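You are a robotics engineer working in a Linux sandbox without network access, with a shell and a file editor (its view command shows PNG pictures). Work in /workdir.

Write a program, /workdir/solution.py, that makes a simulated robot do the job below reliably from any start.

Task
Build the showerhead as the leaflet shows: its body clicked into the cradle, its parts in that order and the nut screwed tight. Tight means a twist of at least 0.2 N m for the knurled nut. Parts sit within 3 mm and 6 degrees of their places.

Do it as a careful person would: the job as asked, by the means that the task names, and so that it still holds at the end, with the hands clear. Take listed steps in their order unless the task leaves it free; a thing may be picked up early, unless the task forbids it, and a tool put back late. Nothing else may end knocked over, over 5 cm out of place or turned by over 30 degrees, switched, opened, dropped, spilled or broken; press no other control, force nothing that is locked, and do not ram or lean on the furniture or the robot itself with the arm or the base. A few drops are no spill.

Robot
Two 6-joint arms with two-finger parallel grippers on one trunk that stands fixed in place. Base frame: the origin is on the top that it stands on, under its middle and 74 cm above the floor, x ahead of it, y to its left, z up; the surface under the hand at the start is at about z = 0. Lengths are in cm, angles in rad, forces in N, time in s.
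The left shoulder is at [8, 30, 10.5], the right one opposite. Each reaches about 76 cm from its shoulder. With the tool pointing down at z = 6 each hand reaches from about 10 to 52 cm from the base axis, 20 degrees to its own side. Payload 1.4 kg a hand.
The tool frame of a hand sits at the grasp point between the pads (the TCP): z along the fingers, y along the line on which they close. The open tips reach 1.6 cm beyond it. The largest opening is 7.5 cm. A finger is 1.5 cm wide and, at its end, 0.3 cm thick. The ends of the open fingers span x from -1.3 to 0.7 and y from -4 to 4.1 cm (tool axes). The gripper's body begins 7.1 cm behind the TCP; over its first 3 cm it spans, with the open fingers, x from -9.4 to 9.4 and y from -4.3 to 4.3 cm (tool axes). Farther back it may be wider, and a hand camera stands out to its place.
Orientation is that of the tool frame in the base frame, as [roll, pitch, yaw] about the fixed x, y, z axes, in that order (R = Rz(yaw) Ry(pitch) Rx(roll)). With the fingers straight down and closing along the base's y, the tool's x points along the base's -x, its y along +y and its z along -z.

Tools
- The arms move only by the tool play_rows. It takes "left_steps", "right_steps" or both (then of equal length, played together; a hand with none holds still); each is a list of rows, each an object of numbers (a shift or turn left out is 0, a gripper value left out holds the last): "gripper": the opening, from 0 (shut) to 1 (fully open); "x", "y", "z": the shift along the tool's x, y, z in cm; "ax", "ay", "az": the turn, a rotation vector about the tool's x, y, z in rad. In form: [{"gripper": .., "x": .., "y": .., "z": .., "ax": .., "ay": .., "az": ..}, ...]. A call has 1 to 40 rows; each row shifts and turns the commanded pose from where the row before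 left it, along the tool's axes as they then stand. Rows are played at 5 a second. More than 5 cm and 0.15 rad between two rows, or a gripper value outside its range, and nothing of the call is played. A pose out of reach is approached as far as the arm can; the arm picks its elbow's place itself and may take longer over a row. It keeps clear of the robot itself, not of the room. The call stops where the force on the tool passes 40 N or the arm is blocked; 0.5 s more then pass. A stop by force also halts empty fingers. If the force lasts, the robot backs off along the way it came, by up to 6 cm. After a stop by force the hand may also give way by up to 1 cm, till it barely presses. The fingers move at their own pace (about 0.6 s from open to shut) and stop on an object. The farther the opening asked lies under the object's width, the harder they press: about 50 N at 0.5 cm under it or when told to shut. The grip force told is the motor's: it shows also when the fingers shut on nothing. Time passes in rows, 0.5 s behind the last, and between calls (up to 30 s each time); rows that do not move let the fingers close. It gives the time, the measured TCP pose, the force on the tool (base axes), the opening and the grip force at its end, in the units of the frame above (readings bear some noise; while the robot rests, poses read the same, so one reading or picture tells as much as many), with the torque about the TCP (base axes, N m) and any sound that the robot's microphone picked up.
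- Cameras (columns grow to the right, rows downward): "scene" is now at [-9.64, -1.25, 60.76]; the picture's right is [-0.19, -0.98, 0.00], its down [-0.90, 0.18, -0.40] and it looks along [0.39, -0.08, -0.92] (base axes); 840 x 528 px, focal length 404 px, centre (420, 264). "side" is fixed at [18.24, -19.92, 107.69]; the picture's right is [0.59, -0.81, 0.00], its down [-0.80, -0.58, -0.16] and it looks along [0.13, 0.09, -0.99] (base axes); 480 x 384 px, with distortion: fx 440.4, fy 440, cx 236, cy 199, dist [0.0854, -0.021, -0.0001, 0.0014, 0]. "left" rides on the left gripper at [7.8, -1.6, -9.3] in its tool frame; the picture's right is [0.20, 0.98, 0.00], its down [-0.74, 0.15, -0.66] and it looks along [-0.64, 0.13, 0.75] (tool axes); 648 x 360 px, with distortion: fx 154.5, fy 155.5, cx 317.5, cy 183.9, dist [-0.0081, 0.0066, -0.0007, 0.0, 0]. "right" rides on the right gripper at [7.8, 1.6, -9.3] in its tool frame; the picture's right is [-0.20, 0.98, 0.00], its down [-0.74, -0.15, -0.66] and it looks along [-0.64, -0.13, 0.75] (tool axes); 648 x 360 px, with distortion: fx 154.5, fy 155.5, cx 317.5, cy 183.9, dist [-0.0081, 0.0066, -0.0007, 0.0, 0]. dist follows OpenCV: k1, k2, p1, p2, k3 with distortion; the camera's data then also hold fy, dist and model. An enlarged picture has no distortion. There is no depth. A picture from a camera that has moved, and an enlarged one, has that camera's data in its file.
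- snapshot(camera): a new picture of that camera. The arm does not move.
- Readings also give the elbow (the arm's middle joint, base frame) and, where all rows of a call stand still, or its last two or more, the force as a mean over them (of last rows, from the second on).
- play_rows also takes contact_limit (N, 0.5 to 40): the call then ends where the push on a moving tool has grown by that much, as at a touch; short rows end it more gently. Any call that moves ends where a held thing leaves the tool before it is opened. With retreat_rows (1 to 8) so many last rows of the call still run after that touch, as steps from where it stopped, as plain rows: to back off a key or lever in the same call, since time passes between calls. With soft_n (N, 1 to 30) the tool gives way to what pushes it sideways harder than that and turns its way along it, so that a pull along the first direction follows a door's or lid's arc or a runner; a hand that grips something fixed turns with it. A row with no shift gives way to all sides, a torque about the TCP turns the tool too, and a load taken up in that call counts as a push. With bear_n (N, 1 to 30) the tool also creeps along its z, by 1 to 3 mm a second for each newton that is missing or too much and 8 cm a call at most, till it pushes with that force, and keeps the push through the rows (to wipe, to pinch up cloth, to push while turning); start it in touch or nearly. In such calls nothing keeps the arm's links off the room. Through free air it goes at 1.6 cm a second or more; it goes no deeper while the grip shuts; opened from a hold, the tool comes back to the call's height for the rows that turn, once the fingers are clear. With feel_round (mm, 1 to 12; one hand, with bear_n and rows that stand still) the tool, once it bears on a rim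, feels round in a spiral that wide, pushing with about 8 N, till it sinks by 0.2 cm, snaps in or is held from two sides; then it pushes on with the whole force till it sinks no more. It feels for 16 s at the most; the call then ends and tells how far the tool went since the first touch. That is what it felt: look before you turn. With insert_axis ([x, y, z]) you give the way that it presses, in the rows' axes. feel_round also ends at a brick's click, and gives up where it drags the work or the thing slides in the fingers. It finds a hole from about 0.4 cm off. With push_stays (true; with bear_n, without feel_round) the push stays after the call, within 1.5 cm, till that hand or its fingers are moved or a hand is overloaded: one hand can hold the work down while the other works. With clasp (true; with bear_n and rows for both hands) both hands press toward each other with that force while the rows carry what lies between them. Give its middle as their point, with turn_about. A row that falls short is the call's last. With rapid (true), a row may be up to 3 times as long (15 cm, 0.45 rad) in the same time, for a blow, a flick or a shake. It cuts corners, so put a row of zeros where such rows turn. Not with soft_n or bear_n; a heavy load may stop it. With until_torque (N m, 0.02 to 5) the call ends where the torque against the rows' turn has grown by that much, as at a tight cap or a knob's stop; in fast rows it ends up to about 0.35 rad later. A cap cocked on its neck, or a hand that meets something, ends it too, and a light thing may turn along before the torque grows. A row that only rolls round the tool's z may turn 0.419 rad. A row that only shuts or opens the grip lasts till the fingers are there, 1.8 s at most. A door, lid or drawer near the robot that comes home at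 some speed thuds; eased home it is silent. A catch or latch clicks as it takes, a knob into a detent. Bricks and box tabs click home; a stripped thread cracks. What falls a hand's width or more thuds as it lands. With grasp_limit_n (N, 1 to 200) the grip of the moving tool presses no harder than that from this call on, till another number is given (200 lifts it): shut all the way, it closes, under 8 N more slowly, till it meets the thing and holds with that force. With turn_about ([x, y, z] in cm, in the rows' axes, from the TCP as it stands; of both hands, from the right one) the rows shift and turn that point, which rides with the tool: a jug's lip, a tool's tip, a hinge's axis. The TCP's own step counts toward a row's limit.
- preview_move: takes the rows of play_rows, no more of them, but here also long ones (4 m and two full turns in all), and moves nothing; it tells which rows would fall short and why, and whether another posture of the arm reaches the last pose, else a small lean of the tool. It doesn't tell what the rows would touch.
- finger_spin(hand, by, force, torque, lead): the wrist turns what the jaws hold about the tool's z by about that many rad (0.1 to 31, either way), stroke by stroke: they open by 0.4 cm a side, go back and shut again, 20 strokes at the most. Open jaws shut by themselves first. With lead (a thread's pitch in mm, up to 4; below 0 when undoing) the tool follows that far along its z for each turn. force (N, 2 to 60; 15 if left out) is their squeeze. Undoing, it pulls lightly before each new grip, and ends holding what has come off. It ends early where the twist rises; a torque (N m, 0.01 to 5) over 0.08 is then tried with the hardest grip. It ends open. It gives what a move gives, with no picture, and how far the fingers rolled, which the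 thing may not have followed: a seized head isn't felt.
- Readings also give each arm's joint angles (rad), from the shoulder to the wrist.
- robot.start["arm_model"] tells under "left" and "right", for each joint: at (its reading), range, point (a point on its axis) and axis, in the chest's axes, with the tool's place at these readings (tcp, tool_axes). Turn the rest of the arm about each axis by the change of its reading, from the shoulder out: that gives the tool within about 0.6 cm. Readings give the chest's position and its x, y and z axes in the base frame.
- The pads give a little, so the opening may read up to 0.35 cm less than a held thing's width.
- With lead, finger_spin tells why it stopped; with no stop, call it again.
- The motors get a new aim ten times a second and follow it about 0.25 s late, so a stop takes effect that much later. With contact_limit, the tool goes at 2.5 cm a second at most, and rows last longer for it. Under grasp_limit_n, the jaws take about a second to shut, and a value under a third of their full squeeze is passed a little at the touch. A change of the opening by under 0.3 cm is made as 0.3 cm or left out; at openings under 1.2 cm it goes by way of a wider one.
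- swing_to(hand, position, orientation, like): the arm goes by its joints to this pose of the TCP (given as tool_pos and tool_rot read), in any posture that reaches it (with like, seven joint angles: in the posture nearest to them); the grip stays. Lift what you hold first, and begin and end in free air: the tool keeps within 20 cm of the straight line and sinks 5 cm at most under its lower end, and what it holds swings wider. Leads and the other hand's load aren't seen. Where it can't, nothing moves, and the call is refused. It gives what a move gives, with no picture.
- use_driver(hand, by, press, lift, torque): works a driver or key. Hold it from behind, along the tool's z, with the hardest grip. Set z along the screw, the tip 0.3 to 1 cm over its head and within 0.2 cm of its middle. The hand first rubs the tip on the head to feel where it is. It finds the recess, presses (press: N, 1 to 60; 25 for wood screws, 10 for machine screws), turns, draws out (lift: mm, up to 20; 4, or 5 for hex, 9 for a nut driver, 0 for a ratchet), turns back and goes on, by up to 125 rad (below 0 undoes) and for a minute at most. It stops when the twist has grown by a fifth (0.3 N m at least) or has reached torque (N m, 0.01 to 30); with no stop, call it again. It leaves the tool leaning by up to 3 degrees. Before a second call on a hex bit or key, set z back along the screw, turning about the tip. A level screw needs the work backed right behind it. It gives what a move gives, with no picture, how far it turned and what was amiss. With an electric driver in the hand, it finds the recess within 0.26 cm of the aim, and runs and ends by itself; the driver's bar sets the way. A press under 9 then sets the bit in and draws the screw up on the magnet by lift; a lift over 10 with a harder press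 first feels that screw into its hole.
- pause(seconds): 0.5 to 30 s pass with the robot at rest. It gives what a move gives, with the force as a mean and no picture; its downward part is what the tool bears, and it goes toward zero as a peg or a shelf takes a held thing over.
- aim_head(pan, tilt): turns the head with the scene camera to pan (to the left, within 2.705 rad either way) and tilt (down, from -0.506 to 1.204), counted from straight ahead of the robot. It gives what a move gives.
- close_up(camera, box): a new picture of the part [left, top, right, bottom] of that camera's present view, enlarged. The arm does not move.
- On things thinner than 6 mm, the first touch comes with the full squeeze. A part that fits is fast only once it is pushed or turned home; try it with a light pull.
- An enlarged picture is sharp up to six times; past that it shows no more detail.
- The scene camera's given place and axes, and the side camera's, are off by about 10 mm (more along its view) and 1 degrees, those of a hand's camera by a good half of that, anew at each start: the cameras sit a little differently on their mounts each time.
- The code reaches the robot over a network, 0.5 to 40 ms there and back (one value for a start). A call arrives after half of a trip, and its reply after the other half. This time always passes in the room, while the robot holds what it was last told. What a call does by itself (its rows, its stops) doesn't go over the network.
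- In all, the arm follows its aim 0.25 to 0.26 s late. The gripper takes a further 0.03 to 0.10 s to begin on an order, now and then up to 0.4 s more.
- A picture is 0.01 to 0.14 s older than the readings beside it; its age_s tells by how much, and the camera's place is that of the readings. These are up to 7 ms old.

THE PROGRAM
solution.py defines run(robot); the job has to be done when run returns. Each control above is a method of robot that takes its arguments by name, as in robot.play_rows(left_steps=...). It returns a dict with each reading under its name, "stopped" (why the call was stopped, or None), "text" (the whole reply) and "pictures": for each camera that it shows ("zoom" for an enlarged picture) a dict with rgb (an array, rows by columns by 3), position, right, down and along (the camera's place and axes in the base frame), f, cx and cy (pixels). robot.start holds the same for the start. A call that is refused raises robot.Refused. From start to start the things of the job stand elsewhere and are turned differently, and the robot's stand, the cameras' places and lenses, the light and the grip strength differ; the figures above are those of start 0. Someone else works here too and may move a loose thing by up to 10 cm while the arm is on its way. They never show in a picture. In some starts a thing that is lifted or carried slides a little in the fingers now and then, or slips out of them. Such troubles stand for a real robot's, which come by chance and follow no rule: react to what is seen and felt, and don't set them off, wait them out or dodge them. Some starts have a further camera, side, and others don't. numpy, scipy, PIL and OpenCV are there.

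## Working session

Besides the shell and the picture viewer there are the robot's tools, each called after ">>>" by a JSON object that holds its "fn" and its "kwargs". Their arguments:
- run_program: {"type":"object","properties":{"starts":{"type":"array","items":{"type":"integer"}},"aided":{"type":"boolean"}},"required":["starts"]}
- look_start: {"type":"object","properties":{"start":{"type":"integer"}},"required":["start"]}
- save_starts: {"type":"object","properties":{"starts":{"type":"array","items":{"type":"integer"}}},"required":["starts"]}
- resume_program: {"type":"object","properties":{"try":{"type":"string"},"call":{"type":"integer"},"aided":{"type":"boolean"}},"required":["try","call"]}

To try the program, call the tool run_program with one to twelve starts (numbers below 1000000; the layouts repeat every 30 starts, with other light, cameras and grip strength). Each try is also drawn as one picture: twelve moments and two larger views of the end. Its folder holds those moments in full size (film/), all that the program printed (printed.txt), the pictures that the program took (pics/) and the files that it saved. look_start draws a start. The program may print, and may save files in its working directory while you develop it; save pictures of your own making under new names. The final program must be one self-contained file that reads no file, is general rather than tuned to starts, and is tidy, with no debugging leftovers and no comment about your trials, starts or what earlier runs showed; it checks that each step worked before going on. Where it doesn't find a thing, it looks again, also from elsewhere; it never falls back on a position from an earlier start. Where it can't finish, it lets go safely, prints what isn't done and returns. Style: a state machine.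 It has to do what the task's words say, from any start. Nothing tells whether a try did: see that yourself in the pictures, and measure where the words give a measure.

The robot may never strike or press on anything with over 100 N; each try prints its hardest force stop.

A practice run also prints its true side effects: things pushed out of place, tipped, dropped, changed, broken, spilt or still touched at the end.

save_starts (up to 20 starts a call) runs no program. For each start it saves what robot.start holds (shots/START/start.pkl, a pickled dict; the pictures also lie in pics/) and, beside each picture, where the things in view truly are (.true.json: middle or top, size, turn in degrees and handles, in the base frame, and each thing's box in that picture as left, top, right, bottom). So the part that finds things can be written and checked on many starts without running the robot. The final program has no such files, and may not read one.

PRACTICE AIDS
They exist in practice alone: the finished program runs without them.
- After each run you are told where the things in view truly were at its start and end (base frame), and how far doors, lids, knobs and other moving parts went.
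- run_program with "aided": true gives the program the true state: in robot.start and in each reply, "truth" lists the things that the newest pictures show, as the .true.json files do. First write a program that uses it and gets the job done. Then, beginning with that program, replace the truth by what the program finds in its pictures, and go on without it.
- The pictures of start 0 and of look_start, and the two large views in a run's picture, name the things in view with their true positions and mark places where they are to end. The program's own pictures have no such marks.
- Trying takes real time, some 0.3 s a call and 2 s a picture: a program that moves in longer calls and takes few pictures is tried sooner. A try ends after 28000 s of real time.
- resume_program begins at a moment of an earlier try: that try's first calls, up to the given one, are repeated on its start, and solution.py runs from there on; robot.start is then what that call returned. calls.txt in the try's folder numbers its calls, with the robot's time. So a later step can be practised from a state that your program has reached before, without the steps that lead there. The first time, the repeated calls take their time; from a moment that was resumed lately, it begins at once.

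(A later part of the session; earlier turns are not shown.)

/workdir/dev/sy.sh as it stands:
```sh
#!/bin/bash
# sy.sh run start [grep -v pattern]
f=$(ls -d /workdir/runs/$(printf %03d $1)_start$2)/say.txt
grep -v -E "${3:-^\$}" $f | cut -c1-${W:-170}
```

```bash
cd /workdir; W=150 dev/sy.sh 28 1 'examine scene|sight|mesh|aside|turn |LOCATE|CHOOSE' | head -120
```

```text
[0 0] == SURVEY body
[23 17] head seat [-0.82 -0.   -1.41] [-0.11  0.27 -0.43] cradle [30.98 -5.13] 90.0
[35 30] == CALIBRATE body
[60 44]   handle scene 1.00 [ 45.68 -27.13   0.1 ] err [ 0.05 -0.19  0.1 ] yaw -0.9
[83 67]   route left [(22, 14, 12), (23, 13, 12)]
[87 76]   route left [(24, 9, 13), (20, 0, 11)]
[91 81]   route left [(22, 5, 14), (34, 7, 13)]
[107 119]   calib left [3.9 1.4 1.1 2.3 1.8 0.9 1.6 0.8 2.2] [-0.7 -0.   0.1  0.5 -1.1  0.   0.1  0.8 -0.2 -0.4 -0.1  0.   0.6 -0.7 -1.1 -0.1 -0.  -0.
[122 159]   route right [(21, -4, 13), (17, 0, 13)]
[138 188]   calib right [5.  0.9 1.5 0.7 1.6 1.2 1.5 1.1 1. ] [-1.5 -0.4  0.   0.  -0.8  0.   0.   0.6 -0.2 -0.9  0.1 -0.3  0.7  0.4  1.4 -1.1 -0.  -0
[144 193]   handle scene 1.00 [ 45.69 -27.15   0.05] err [ 0.07 -0.21  0.05] yaw -0.9
[144 193]   hold right cost 2.3 tilt 0.30 [ 0.08  0.42 -0.18 -0.49 -0.08 -0.25]
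[144 193] == PICK body
[147 198]   examine right body 0.78 [ 45.73 -27.39   0.05] err [ 0.11 -0.45  0.05] yaw -0.9
[148 198]   handle right 0.71 [ 45.73 -27.39   0.05] err [ 0.11 -0.45  0.05] yaw -0.3
[152 202]   examine right body 0.14 [ 44.71 -26.82   0.01] err [-0.91  0.12  0.01] yaw -0.9
[156 206]   grip [0.92 0.92 0.5  0.92] w 0.87 in tool [ 1.46 -0.06  5.39] lean 0.7 [ 45.79 -27.49   0.04] err [ 0.09 -0.24  0.04] yaw 0.1
[158 209]   grip [0.9  0.9  0.53 0.9 ] w 0.87 in tool [ 1.45 -0.05  5.38] lean 0.8 [ 45.51 -27.29   4.76] err [ 0.01 -0.14  0.26] yaw 0.2 tilt 1
[158 209] == SEAT body
[158 209]   route right [(40, -3, 11), (31, 7, 11)]
[161 213]   grip [0.98 0.98 0.57 0.98] w 0.87 in tool [ 1.2  -0.05  5.44] lean 2.5 [30.82  8.06  5.  ] err [ 0.15 -0.04  0.8 ] yaw -0.9 tilt 2
[162 213]   trueup 0.61 [0.02 0.15 0.01]
[165 216]   grip [0.96 0.96 0.56 0.36] w 0.87 in tool [ 1.18 -0.05  5.45] lean 0.1 [31.03  7.92  4.55] err [ 0.06 -0.08  0.15] yaw -1.2 tilt 1
[166 216]   trueup 0.61 [-0.03  0.05  0.03]
[168 217]   grip [0.96 0.96 0.63 0.43] w 0.87 in tool [ 1.17 -0.06  5.45] lean 0.1 [31.03  7.94  4.57] err [ 0.07 -0.06  0.17] yaw -1.2 tilt 1
[169 217]   trueup 0.61 [-0.04  0.05  0.03]
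[172 223]   bear 4 h 1.30 xy [ 0.2  -0.07] F [0.3, 1.2, 8.7] 
[173 225]   bear 8 h 1.22 xy [ 0.22 -0.06] F [-0.3, -0.4, 10.7] 
[174 226]   bear 12 h 1.17 xy [ 0.24 -0.08] F [0.4, 0.0, 15.9] 
[175 227]   bear 16 h 1.14 xy [ 0.28 -0.1 ] F [1.1, 1.6, 19.8] 
[176 229]   bear 20 h 0.85 xy [ 0.43 -0.22] F [1.0, 0.3, 22.8] ['heard: snap']
[181 234]   DONE body [30.98  7.95  1.2 ] err [-0.12 -0.05  0.  ] yaw -0.0
[186 240]   hold left cost 2.2 tilt 0.15 [-1.43 -0.52  0.83 -0.46  0.04  0.44]
[186 240] == PICK strainer
[189 248]   examine left strainer 0.98 [ 6.25 16.02  0.15] err [-0.25 -0.18  0.15]
[193 252]   examine left strainer 0.99 [ 6.22 16.06  0.17] err [-0.28 -0.14  0.17]
[195 254] !! SETBACK the left arm fell short
[195 254] == RECOVER strainer
[204 268]   hold left cost 2.2 tilt 0.15 [-1.43 -0.52  0.83 -0.46  0.04  0.44]
[204 268] == PICK strainer
[207 277]   examine left strainer 0.98 [ 6.26 16.02  0.15] err [-0.24 -0.18  0.15]
[211 281]   examine left strainer 0.99 [ 6.19 16.05  0.12] err [-0.31 -0.15  0.12]
[213 283] !! SETBACK the left arm fell short
[213 283] == RECOVER strainer
[222 297]   hold left cost 2.2 tilt 0.15 [-1.43 -0.52  0.83 -0.46  0.04  0.44]
[222 297] == PICK strainer
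[225 306]   examine left strainer 0.98 [ 6.24 16.04  0.13] err [-0.26 -0.16  0.13]
[229 310]   examine left strainer 0.99 [ 6.18 16.05  0.14] err [-0.32 -0.15  0.14]
[231 312] !! SETBACK the left arm fell short
[231 312] == RECOVER strainer
[240 326]   hold left cost 2.2 tilt 0.15 [-1.43 -0.52  0.83 -0.46  0.04  0.44]
[240 326] == PICK strainer
[243 334]   examine left strainer 0.99 [ 6.25 16.03  0.15] err [-0.25 -0.17  0.15]
[247 339]   examine left strainer 0.99 [ 6.2  16.04  0.13] err [-0.3  -0.16  0.13]
[254 347]   grip [1. 1. 1. 1.] w 5.7 in tool [ 0.22 -0.07  1.76] lean 0.2 [ 6.14 15.94  0.18] err [-0.26 -0.16  0.18]
[256 349]   grip [0.95 0.95 0.95 0.95] w 5.7 in tool [ 0.23 -0.07  1.75] lean 0.0 [ 6.15 15.91  4.02] err [-0.25 -0.09  0.12]
[256 349] == THREAD strainer
[256 349]   route left [(7, 16, 7), (31, 8, 12)]
[259 353]   grip [0.97 0.97 0.95 0.95] w 5.7 in tool [ 0.23 -0.08  1.76] lean 0.2 [30.92  8.12  9.87] err [-0.18 -0.18  0.17] tilt 1
[260 353]   trueup 0.93 [ 0.08 -0.02  0.01]
[268 361]   grip [0.87 0.87 0.86 0.79] w 5.7 in tool [ 0.23 -0.08  1.76] lean 0.1 [30.92  7.82  8.55] err [-0.08 -0.08  0.15] tilt 1
[269 361]   trueup 0.92 [0.   0.1  0.03]
[273 365]   grip [0.91 0.89 0.89 0.91] w 5.7 in tool [ 0.23 -0.08  1.76] lean 0.1 [31.1   7.98  8.54] err [-0.1  -0.12  0.14] tilt 1
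[274 365]   trueup 0.93 [0.08 0.06 0.01]
[283 375]   grip [0.81 0.79 0.74 0.77] w 5.7 in tool [ 0.19 -0.08  1.76] lean 1.1 [31.03  7.99  7.08] err [-0.07 -0.11  0.18] tilt 1
[287 383] == PRESS strainer
[287 383]   hold left cost 2.2 tilt 0.15 [-0.71  0.31  0.12 -0.56 -0.03 -0.07]
[290 386]   trueup 0.93 [ 0.03  0.05 -0.01]
[300 400]   bear 4 h 2.82 xy [-0.17  0.03] F [1.5, -0.8, 8.1] 
[301 401]   bear 8 h 2.77 xy [-0.18  0.01] F [0.5, 0.9, 11.0] 
[304 406]   DONE strainer [30.98  7.95  1.9 ] err [-0.02 -0.05  0.  ]
[311 411]   hold left cost 2.3 tilt 0.30 [-0.16  0.83 -0.69 -0.42  0.04  0.16]
[311 411] == PICK filter
[312 413]   route left [(53, 19, 15), (54, 22, 5)]
[315 419]   examine left filter 0.97 [54.27 22.14  0.27] err [0.07 0.04 0.27]
[320 424]   examine left filter 0.95 [54.31 22.16  0.38] err [0.11 0.06 0.38]
[325 430]   settle left [ 0.08 -0.03  0.12] 0.002
[328 433]   grip [1. 1. 1. 1.] w 5.7 in tool [ 0.56 -0.06  2.  ] lean 0.2 [54.26 22.06  0.35] err [0.06 0.06 0.35]
[330 436]   grip [1. 1. 1. 1.] w 5.7 in tool [ 0.57 -0.06  1.99] lean 0.2 [54.33 22.01  4.25] err [0.03 0.01 0.25]
[330 436] == THREAD filter
[330 436]   route left [(52, 22, 9), (31, 8, 12)]
[333 441]   grip [0.87 0.87 0.87 0.87] w 5.7 in tool [ 0.57 -0.06  2.  ] lean 0.5 [31.02  8.04  9.78] err [ 0.02 -0.16  0.08]
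[334 441]   trueup 0.93 [0.04 0.03 0.02]
[339 446]   grip [0.85 0.85 0.85 0.85] w 5.7 in tool [ 0.56 -0.06  2.  ] lean 0.2 [30.98  7.9   8.45] err [-0.02 -0.2   0.15]
[340 446]   trueup 0.91 [0.14 0.1  0.14]
[342 448]   grip [0.86 0.86 0.86 0.86] w 5.7 in tool [ 0.56 -0.06  2.01] lean 0.5 [31.12  7.78  8.63] err [ 0.02 -0.22  0.13] tilt 1
[343 448]   trueup 0.94 [0.06 0.01 0.01]
[350 456]   grip [0.86 0.86 0.86 0.86] w 5.7 in tool [ 0.55 -0.06  2.01] lean 0.2 [30.84  7.94  6.97] err [ 0.04 -0.16  0.07]
[354 464] == PRESS filter
[354 464]   hold left cost 2.2 tilt 0.15 [-0.71  0.31  0.12 -0.56 -0.03 -0.07]
[357 467]   trueup 0.93 [-0.   -0.06 -0.  ]
[365 477]   bear 4 h 5.39 xy [-0.3  -0.01] F [-1.6, 0.3, 8.1] 
[366 479]   bear 8 h 5.24 xy [-0.33 -0.02] F [-1.0, -0.5, 9.3] 
[367 480]   bear 12 h 4.25 xy [-0.32 -0.03] F [-0.8, 0.6, 9.6] 
[368 481]   bear 16 h 3.70 xy [-0.31 -0.02] F [1.1, -2.1, 19.9] 
[371 486]   DONE filter [30.98  7.95  2.7 ] err [-0.02 -0.05  0.  ]
[375 487]   hold left cost 2.0 tilt 0.15 [-1.24  0.21  0.22 -0.58 -0.01  0.07]
[375 487] == PICK cartridge
[376 488]   route left [(25, 5, 14), (16, 0, 6)]
[379 492]   examine left cartridge 0.99 [15.18 -0.43 -0.04] err [-0.12 -0.23 -0.04]
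[382 495]   examine left cartridge 0.98 [15.22 -0.43 -0.02] err [-0.08 -0.23 -0.02]
[387 501]   grip [0.98 0.98 0.96 0.98] w 5.66 in tool [ 0.27 -0.06  1.87] lean 0.2 [15.18 -0.45 -0.04] err [-0.02 -0.25 -0.04]
[389 504]   grip [0.96 0.98 0.96 0.96] w 5.66 in tool [ 0.28 -0.06  1.86] lean 0.9 [15.13 -0.29  3.62] err [-0.07 -0.29  0.02] tilt 1
[389 504] == THREAD cartridge
[389 504]   route left [(27, 5, 12), (31, 8, 12)]
[392 507]   grip [0.96 0.96 0.96 0.96] w 5.66 in tool [ 0.29 -0.06  1.85] lean 0.3 [30.86  8.14  9.95] err [-0.14 -0.26  0.05]
[393 507]   trueup 0.93 [ 0.1  -0.05  0.01]
[398 512]   grip [0.96 0.96 0.96 0.96] w 5.66 in tool [ 0.3  -0.07  1.83] lean 0.2 [30.9   7.76  8.5 ] err [-0.   -0.14  0.1 ] tilt 1
[399 512]   trueup 0.92 [0.09 0.04 0.04]
[403 516]   grip [0.96 0.96 0.96 0.98] w 5.66 in tool [ 0.31 -0.07  1.82] lean 0.2 [31.02  7.89  8.56] err [-0.08 -0.11  0.16] tilt 1
[404 516]   trueup 0.92 [0.06 0.05 0.04]
[406 518]   grip [0.96 0.96 0.96 0.98] w 5.66 in tool [ 0.31 -0.07  1.82] lean 0.1 [31.01  7.96  7.24] err [ 0.01 -0.14  0.14] tilt 1
[410 526] == PRESS cartridge
[410 526]   hold left cost 2.2 tilt 0.15 [-0.71  0.31  0.12 -0.56 -0.03 -0.07]
[413 528]   trueup 0.93 [0.09 0.04 0.01]
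[425 544]   bear 4 h 4.80 xy [-0.19 -0.06] F [-1.4, 1.7, 6.9] 
[428 548]   DONE cartridge [30.98  7.95  3.7 ] err [-0.02 -0.05  0.  ]
[435 553]   hold left cost 2.0 tilt 0.15 [ 0.06  0.71 -0.48 -0.36 -0.02 -0.06]
[435 553] == PICK rotor
[438 559]   examine left rotor 0.85 [48.89 32.79  0.3 ] err [ 0.09 -0.01  0.3 ]
```

```bash
cd /workdir; W=150 dev/sy.sh 28 7 'examine scene|sight|mesh|turn |LOCATE|CHOOSE' | grep -A22 -E "PRESS filter|PICK seal" | head -64
```

```text
[305 394] == PRESS filter
[305 394]   hold left cost 2.2 tilt 0.30 [-0.93  0.39 -0.01 -0.75 -0.03 -0.06]
[306 395]   route left [(31, -3, 12), (31, -3, 12)]
[309 398]   trueup 0.89 [0.07 0.01 0.02]
[317 409]   bear 4 h 5.38 xy [-0.15 -0.01] F [1.2, -2.3, 7.8] 
[318 410]   bear 8 h 5.00 xy [-0.31 -0.01] F [0.7, 0.2, 8.6] 
[319 411]   bear 12 h 4.06 xy [-0.41 -0.05] F [0.9, -1.5, 11.2] 
[321 413] !! SETBACK stopped in row 3 (left hand): the force on the tool passed its limit at 40 N (the readings are from after the stop); the commande
[321 413] == RECOVER filter
[324 418] == PRESS filter
[324 418]   hold left cost 2.2 tilt 0.30 [-0.93  0.39 -0.01 -0.75 -0.03 -0.06]
[327 420]   trueup 0.90 [0.04 0.03 0.02]
[338 434]   bear 4 h 3.69 xy [-0.18  0.02] F [0.3, -0.4, 6.1] 
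[341 439]   DONE filter [31.22 -2.07  2.7 ] err [ 0.22 -0.17  0.  ]
[345 442]   aside left [-1.19 -0.   -0.5  -0.21 -0.   -0.01]
[346 444]   aside right [-0.8   0.31 -0.15 -0.44 -0.01  0.01]
[348 444]   hold left cost 2.1 tilt 0.15 [-0.17  0.73 -0.53 -0.41 -0.02 -0.04]
[348 444] == PICK cartridge
[351 449]   examine left cartridge 0.98 [50.82 22.51  0.16] err [ 0.32 -0.09  0.16]
[355 453]   examine left cartridge 0.98 [50.81 22.56  0.14] err [ 0.31 -0.04  0.14]
[359 458]   grip [0.98 0.98 0.98 1.  ] w 5.69 in tool [ 0.21 -0.06  1.84] lean 0.1 [50.81 22.48  0.13] err [ 0.31 -0.02  0.13]
[361 460]   grip [1.   1.   0.98 1.  ] w 5.69 in tool [ 0.21 -0.06  1.83] lean 0.6 [50.62 22.51  4.04] err [0.32 0.01 0.14] tilt 1
[361 460] == THREAD cartridge
[361 460]   route left [(33, -1, 13), (31, -3, 12)]
[364 465]   grip [0.95 0.93 0.93 0.93] w 5.69 in tool [ 0.22 -0.07  1.82] lean 1.2 [31.19 -1.92  9.42] err [ 0.19 -0.12  0.12] tilt 1
[365 465]   trueup 0.94 [0.11 0.04 0.07]
[376 476]   grip [0.93 0.93 0.93 0.93] w 5.69 in tool [ 0.23 -0.07  1.81] lean 0.1 [31.32 -2.19  8.54] err [ 0.22 -0.09  0.14]
[377 476]   trueup 0.95 [0.06 0.1  0.09]
[383 482]   grip [0.95 0.95 0.93 0.93] w 5.69 in tool [ 0.23 -0.07  1.8 ] lean 0.1 [31.38 -2.22  8.61] err [ 0.18 -0.12  0.11] tilt 1
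[384 482]   trueup 0.94 [0.05 0.06 0.03]
[387 486]   grip [1. 1. 1. 1.] w 5.69 in tool [ 0.24 -0.07  1.8 ] lean 0.3 [31.3  -2.12  6.93] err [ 0.2  -0.12  0.13]
[391 494] == PRESS cartridge
--
[551 622] == PICK seal
[552 624]   route left [(28, 33, 15), (29, 35, 6)]
[552 624] !! SETBACK a pose is out of the left arm's reach
[552 624] == RECOVER seal
[552 624] !! SETBACK a pose is out of the left arm's reach
[552 624] == RECOVER seal
[552 624] !! SETBACK a pose is out of the left arm's reach
[552 624] == RECOVER seal
[552 624] !! SETBACK a pose is out of the left arm's reach
[552 624] == RECOVER seal
[552 624] !! SETBACK a pose is out of the left arm's reach
[552 624] == RECOVER seal
[552 624] !! SETBACK a pose is out of the left arm's reach
[552 624] == RECOVER seal
[552 624] !! SETBACK a pose is out of the left arm's reach
[552 624] == RECOVER seal
[552 624] !! SETBACK a pose is out of the left arm's reach
[552 624] == RECOVER seal
[552 624] !! SETBACK a pose is out of the left arm's reach
[552 624] == FINISH seal
[552 624]   route left [(3, 20, 45), (1, 20, 47)]
[552 624]   route left [(5, 20, 45), (3, 19, 47)]
[552 624]   route left [(1, 21, 45), (-1, 21, 47)]
```

```bash
cd /workdir; wc -l src/*.py dev/*.py; cat src/00_head.py src/10_geometry.py src/20_kinematics.py src/30_things.py
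```

```text
    18 src/00_head.py
   108 src/10_geometry.py
   101 src/20_kinematics.py
   126 src/30_things.py
   193 src/40_vision.py
   215 src/50_room.py
   170 src/60_arm.py
   186 src/65_cameras.py
   183 src/70_survey.py
   174 src/75_holds.py
   365 src/80_job.py
    32 dev/cal1.py
     7 dev/cal2.py
    46 dev/cal3.py
    33 dev/cal4.py
    32 dev/cal5.py
    24 dev/cal6.py
    19 dev/col.py
    28 dev/dims.py
    27 dev/dims2.py
    21 dev/dl.py
    22 dev/drift.py
    30 dev/e1.py
    30 dev/e10.py
    20 dev/e11.py
    22 dev/e12.py
    20 dev/e13.py
    17 dev/e14.py
    11 dev/e15.py
    27 dev/e2.py
    26 dev/e3.py
    28 dev/e4.py
    24 dev/e5.py
    17 dev/e6.py
    15 dev/e7.py
    24 dev/e8.py
    13 dev/e9.py
    15 dev/fing.py
    27 dev/geo.py
    51 dev/hooks.py
    12 dev/hv.py
    13 dev/jerr.py
    86 dev/kin0.py
    22 dev/lag.py
    42 dev/lib.py
    92 dev/m0.py
     5 dev/mk.py
    11 dev/mont.py
    14 dev/rect.py
    18 dev/self2.py
    20 dev/sheet.py
     7 dev/show.py
    35 dev/stiff.py
    13 dev/stiff2.py
    12 dev/sv.py
    13 dev/t1.py
    12 dev/t2.py
    16 dev/t3.py
    19 dev/t4.py
    23 dev/t5.py
    16 dev/t6.py
    11 dev/t7.py
    52 dev/vis0.py
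    14 dev/world.py
    10 dev/x1.py
    45 dev/x2.py
  3180 total
"""Builds the filter showerhead of the leaflet. Lengths are in cm, angles in rad."""
import itertools
from collections import Counter
from dataclasses import dataclass
from enum import Enum, auto

import cv2
import numpy as np
from scipy.sparse.csgraph import dijkstra
from scipy.spatial import Delaunay
from scipy.spatial.distance import cdist
from scipy.spatial.transform import Rotation


class Setback(Exception):
    """A step did not work out; the job looks round and tries again."""


# ---------------------------------------------------------------- geometry

PI = np.pi
UP = np.array([0.0, 0.0, 1.0])
DOWN = np.diag([-1.0, 1.0, -1.0])  # tool axes with the fingers pointing down


def axis_turn(axis, angle):
    """Rotation(s) about a coordinate axis; angle may be an array."""
    angle = np.asarray(angle, float)
    i, j = (axis + 1) % 3, (axis + 2) % 3
    R = np.zeros(angle.shape + (3, 3))
    R[..., axis, axis] = 1
    R[..., i, i] = R[..., j, j] = np.cos(angle)
    R[..., j, i] = np.sin(angle)
    R[..., i, j] = -R[..., j, i]
    return R


def rx(angle):
    return axis_turn(0, angle)


def ry(angle):
    return axis_turn(1, angle)


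def rz(angle):
    return axis_turn(2, angle)


def rot(vector):
    return cv2.Rodrigues(np.array(vector, float))[0]


def rotvec(R):
    return Rotation.from_matrix(R).as_rotvec()


def pose(R=np.eye(3), p=(0, 0, 0)):
    R, p = np.asarray(R, float), np.asarray(p, float)
    T = np.zeros(np.broadcast_shapes(R.shape[:-2], p.shape[:-1]) + (4, 4))
    T[..., :3, :3], T[..., :3, 3], T[..., 3, 3] = R, p, 1
    return T


def shift(x=0.0, y=0.0, z=0.0):
    return pose(p=(x, y, z))


def nudge(x):
    """The small motion given by a shift and a rotation vector."""
    return pose(rot(x[3:6]), x[:3])


def unnudge(T):
    return np.concatenate([T[..., :3, 3], rotvec(T[..., :3, :3])], -1)


def inv(T):
    R = np.swapaxes(T[..., :3, :3], -1, -2)
    return pose(R, -(R @ T[..., :3, 3:])[..., 0])


def apply(T, points):
    return np.asarray(points, float) @ np.swapaxes(T[..., :3, :3], -1, -2) + (
        T[..., None, :3, 3] if T.ndim > 2 else T[:3, 3])


def norm(v):
    return np.linalg.norm(v, axis=-1)


def unit(v):
    return v / np.maximum(norm(v), 1e-9)[..., None]


def wrap(angle):
    return (angle + PI) % (2 * PI) - PI


def heading(T):
    return np.arctan2(T[1, 0], T[0, 0])


def lean(T):
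    """The angle between a thing's z axis and the vertical."""
    return np.arccos(np.clip(T[2, 2], -1, 1))


def flat(x, y, yaw=0.0, z=0.0):
    return pose(rz(yaw), (x, y, z))


def ring(radius, z=0.0, count=12):
    a = np.arange(count) * 2 * PI / count
    return np.c_[radius * np.cos(a), radius * np.sin(a), np.full(count, z)]


def corners(lo, hi):
    return np.array(list(itertools.product(*zip(lo, hi))), float)


def jacobian(f, x, step=1e-5):
    y = f(x)
    return y, np.stack([(f(x + step * e) - y) / step for e in np.eye(len(x))], -1)


# -------------------------------------------------------------- kinematics

class Kinematics:
    """One arm. Its six joint angles are counted from the pose with the upper
    arm upright, the forearm ahead and the fingers down.

    The nominal model matches the robot's readings. The true model adds the
    errors that are learnt from the hand camera: a shifted base, joint offsets,
    the camera's seat, play in the gears and the wrist's sag.
    """

    SHOULDER, UPPER, FORE, DROP = 2.0, 26.41, np.array([24.5, 0.0, 6.0]), 7.4
    WRIST_TO_TCP = np.array([4.4, 0.0, 16.625])
    BASE, OFFSET, SEAT, PLAY, SAG = (slice(0, 6), slice(6, 12), slice(12, 18),
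                                     slice(18, 24), slice(24, 26))
    PRIOR = np.r_[np.zeros(18), np.radians([.16, .03, .03, .04, .1, .05]), .007, .015]
    SPREAD = np.r_[[.7] * 3, .02, .02, .001, .02, .02, .025, .04, .03, .03,
                   [.45] * 3, [.009] * 3, [.0006] * 6, .004, .004]

    def __init__(self, hand, start):
        model = start["arm_model"][hand]
        self.hand = hand
        self.side = 1 if hand == "left" else -1
        self.origin = np.r_[model["point"][0][:2], model["point"][1][2] + start["chest position"][2]]
        ends = np.array([self.from_reading(q) for q in np.array(model["range"]).T])
        self.lo, self.hi = ends.min(0), ends.max(0)
        self.errors = self.PRIOR.copy()

    def read_pose(self, reply):
        R = Rotation.from_euler("xyz", reply[self.hand + "_tool_rot"]).as_matrix()
        return pose(R, reply[self.hand + "_tool_pos"])

    def from_reading(self, q):
        s = self.side
        return np.array([-s * q[0], q[1], q[3] - PI / 2, q[4] - PI / 2, s * (q[5] - PI / 2), s * q[6]])

    def to_reading(self, a):
        s = self.side
        return [float(q) for q in (-s * a[0], a[1], 0, a[2] + PI / 2, a[3] + PI / 2,
                                   s * a[4] + PI / 2, s * a[5])]

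    def chain(self, a):
        """Shoulder, elbow, forearm end, wrist and tool pose for joint angles a."""
        R = rz(a[..., 0])
        shoulder = self.origin + R[..., 0] * self.SHOULDER
        R = R @ ry(a[..., 1])
        elbow = shoulder + R[..., 2] * self.UPPER
        R = R @ ry(a[..., 2])
        end = elbow + R @ self.FORE
        R = R @ ry(a[..., 3])
        wrist = end - R[..., 2] * self.DROP
        R = R @ rx(a[..., 4]) @ rz(a[..., 5]) @ DOWN
        return shoulder, elbow, end, wrist, pose(R, wrist + R @ self.WRIST_TO_TCP)

    def forward(self, a):
        return self.chain(a)[-1]

    def inverse(self, T):
        """Joint angles for nominal tool pose(s) T; NaN where out of reach."""
        R = T[..., :3, :3]
        w = T[..., :3, 3] - R @ self.WRIST_TO_TCP - self.origin
        swivel = np.arctan2(w[..., 1], w[..., 0])
        M = rz(-swivel) @ R @ DOWN
        pitch = np.arctan2(M[..., 0, 2], M[..., 2, 2])
        r = norm(w[..., :2]) - self.SHOULDER + self.DROP * np.sin(pitch)
        z = w[..., 2] + self.DROP * np.cos(pitch)
        upper, fore = self.UPPER, norm(self.FORE)
        c = (r * r + z * z - upper ** 2 - fore ** 2) / (2 * upper * fore)
        bend = np.arccos(np.where(abs(c) < 1, c, np.nan))
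        lift = np.arctan2(r, z) - np.arctan2(fore * np.sin(bend), upper + fore * c)
        elbow = bend - np.arctan2(self.FORE[0], self.FORE[2])
        return np.stack([swivel, lift, elbow, pitch - lift - elbow,
                         np.arcsin(np.clip(-M[..., 1, 2], -1, 1)),
                         np.arctan2(M[..., 1, 0], M[..., 1, 1])], -1)

    def room(self, a):
        """How far the joints are from their ends and the elbow from straight."""
        bend = a[..., 2] + np.arctan2(self.FORE[0], self.FORE[2])
        spare = np.minimum(np.minimum(a - self.lo, self.hi - a).min(-1), bend - 0.12)
        return np.nan_to_num(spare, nan=-1.0)

    def _base(self, errors):
        return pose(p=self.origin) @ nudge(errors[self.BASE]) @ pose(p=-self.origin)

    def _bias(self, a, errors):
        pitch = a[..., 1:4].sum(-1)
        bias = np.zeros_like(a) + errors[self.OFFSET]
        bias[..., 3] -= errors[self.SAG][0] * 1.5 * np.sin(pitch)
        bias[..., 4] -= errors[self.SAG][1] * 0.7 * np.cos(pitch) * np.sin(a[..., 4])
        return bias

    def true_pose(self, a, slack=0.0, errors=None):
        """Where the tool really is; slack is each gear's side of its play, -1 to 1."""
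        errors = self.errors if errors is None else errors
        return self._base(errors) @ self.forward(a + self._bias(a, errors) + slack * errors[self.PLAY])

    def true_inverse(self, T):
        a = self.inverse(inv(self._base(self.errors)) @ T)
        return a - self._bias(a, self.errors)


# ------------------------------------------------------------------ things
# A thing's frame has its origin under the spindle's axis, at the thing's foot.
# For the body and the cradle, x runs along the handle.

def patch(x0, x1, y0, y1, step=0.25):
    x, y = np.meshgrid(np.arange(x0, x1 + 1e-6, step), np.arange(y0, y1 + 1e-6, step))
    return np.c_[x.ravel(), y.ravel()]


def annulus(inner, outer):
    points = patch(-6.5, 6.5, -6.5, 6.5)
    return points[(norm(points) >= inner) & (norm(points) <= outer)]


def round_outline(eye, profile, tint, count=72):
    """Outline of a turned shape seen from eye: points, tangents, outward normals."""
    radius, z = np.array(profile).T
    out = ring(1.0, count=count)
    widest = np.arctan2(radius - (out @ eye)[:, None], eye[2] - z).argmax(1)
    return out * radius[widest, None] + z[widest, None] * UP, np.cross(UP, out), out, tint


def rod_outline(eye, a, b, radius, out, tint, count=12):
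    """The side of a rod (or rounded edge) from a to b that faces roughly along out."""
    points = np.linspace(a, b, count)
    along = np.tile(unit(np.subtract(b, a)), (count, 1))
    normal = unit(np.cross(points - eye, along))
    normal *= np.sign(normal @ out)[:, None]
    return points + radius * normal, along, normal, tint


@dataclass(frozen=True)
class Part:
    """A round part that goes on the spindle."""
    name: str
    tint: str
    profile: tuple  # radius and height of the circles that bound its tinted surface
    radius: float
    height: float
    seat: float  # height of its foot over the bench once it is in place
    width: float  # where the pads take it
    pad: float  # height of the pads over its foot
    squeeze: float  # N
    push: float  # N that bring it home

    def layers(self):
        radius, z = np.array(self.profile).T
        return [(z.max(), self.tint, annulus(0.3 * radius.max(), 0.9 * radius.max())),
                (self.height / 2, "bench", annulus(self.radius + 0.5, self.radius + 1.2))]

    def outline(self, eye):
        return [round_outline(eye, self.profile, self.tint)]


class Body(Part):
    """The cup with its handle. It is held by its spindle."""
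    RIM, TIP, HANDLE = 5.05, 7.0, (4.7, 19.9, 1.3, 1.3)  # handle: from, to, height, radius

    def layers(self):
        return [(self.RIM, "metal", annulus(0, 4.2)), (self.RIM, "bench", annulus(5.2, 6.2)),
                (self.TIP - 1.0, "gold", annulus(0, 0.3))]

    def outline(self, eye):
        across = np.cross(UP, eye)
        return super().outline(eye) + [
            rod_outline(eye, (0, 0, low), (0, 0, high), radius, side * across, "gold", 8)
            for low, high, radius in ((1.5, 5.0, 0.49), (5.5, 6.7, 0.4)) for side in (-1, 1)]


class Cradle:
    """A wooden board with four pegs round the cup and two blocks for the handle."""
    name = "cradle"
    LO, HI, ROUNDING = np.array([-5.99, -5.535, 0]), np.array([19.07, 5.535, 1.21]), (0.2, 0.16)
    MIDDLE, PEG, PEG_TOP = 6.54, 3.8, 4.0

    def layers(self):
        (x0, y0, _), (x1, y1, z) = self.LO, self.HI
        around = patch(x0 - 2, x1 + 2, y0 - 2, y1 + 2, 0.5)
        outside = (abs(around - (self.MIDDLE, 0)) > (self.HI - self.LO)[:2] / 2 + 0.7).any(1)
        return [(z, "wood", patch(x0, x1, y0, y1, 0.5)), (z / 2, "bench", around[outside])]

    def outline(self, eye):
        sides = []
        for axis, (sign, bound) in itertools.product((0, 1), ((-1, self.LO), (1, self.HI))):
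            top = sign * (eye[axis] - bound[axis]) < 0
            radius = self.ROUNDING[int(top)]
            ends = np.array([self.LO + 0.6, self.HI - 0.6])
            ends[:, axis] = bound[axis] - sign * radius
            ends[:, 2] = self.HI[2] - radius if top else radius
            out = sign * np.eye(3)[axis] + (UP if top else -UP)
            sides.append(rod_outline(eye, *ends, radius, out, "wood", (20, 40)[axis]))
        return sides


class Leaflet:
    """A slanted sheet on a stand. It faces along -y."""
    name = "leaflet"
    HALF, FRONT, BACK, TOP = 21.0, -9.65, 9.65, (3.75, 26.5)

    def face(self, x, z):
        return np.array([x, self.FRONT + (self.TOP[0] - self.FRONT) * z / self.TOP[1], z])

    def layers(self):
        rows = [(z, "paper", patch(-20.5, 20.5, *[self.face(0, z)[1]] * 2)) for z in (1.0, 6.0)]
        ends = patch(22, 24, self.FRONT - 1, self.FRONT + 1)
        return rows + [(0.0, "bench", patch(-20.5, 20.5, self.FRONT - 2, self.FRONT - 1)),
                       (0.0, "bench", np.r_[ends, ends * (-1, 1)])]

    def outline(self, eye):
        return [rod_outline(eye, self.face(-20, 0.1), self.face(20, 0.1), 0, -UP, "paper", 40)] + [
            rod_outline(eye, self.face(x, 1), self.face(x, 12), 0, (x, 0, 0), "paper")
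            for x in (-self.HALF, self.HALF)]


CRADLE, LEAFLET = Cradle(), Leaflet()
BODY = Body("body", "metal", ((4.68, 5.05),), 4.68, 7.0, 1.2, 0.98, 4.4, 200, 30)
STRAINER = Part("strainer", "grey", ((2.88, 0.78),), 2.9, 0.8, 1.9, 5.8, 0.68, 25, 16)
FILTER = Part("filter", "grey", ((2.9, 0), (2.9, 1.0)), 2.9, 1.0, 2.7, 5.8, 0.72, 20, 16)
CARTRIDGE = Part("cartridge", "orange", ((2.9, 0), (2.9, 1.0)), 2.9, 1.0, 3.7, 5.8, 0.72, 25, 16)
ROTOR = Part("rotor", "blue", ((2.8, 0), (2.8, 0.8)), 2.8, 0.8, 4.7, 5.6, 0.68, 25, 16)
SEAL = Part("seal", "dark", ((0.9, 0), (0.9, 0.8)), 0.9, 0.8, 5.5, 1.8, 0.68, 4, 28)
PLATE = Part("plate", "grey", ((4.35, 0), (4.35, 0.5)), 4.35, 1.6, 5.7, 3.8, 1.35, 25, 16)
NUT = Part("nut", "blue", ((1.28, 1.3), (0.9, 1.42)), 1.4, 1.45, 7.3, 2.8, 1.05, 200, 0)
STEPS = (BODY, STRAINER, FILTER, CARTRIDGE, ROTOR, SEAL, PLATE, NUT)
```

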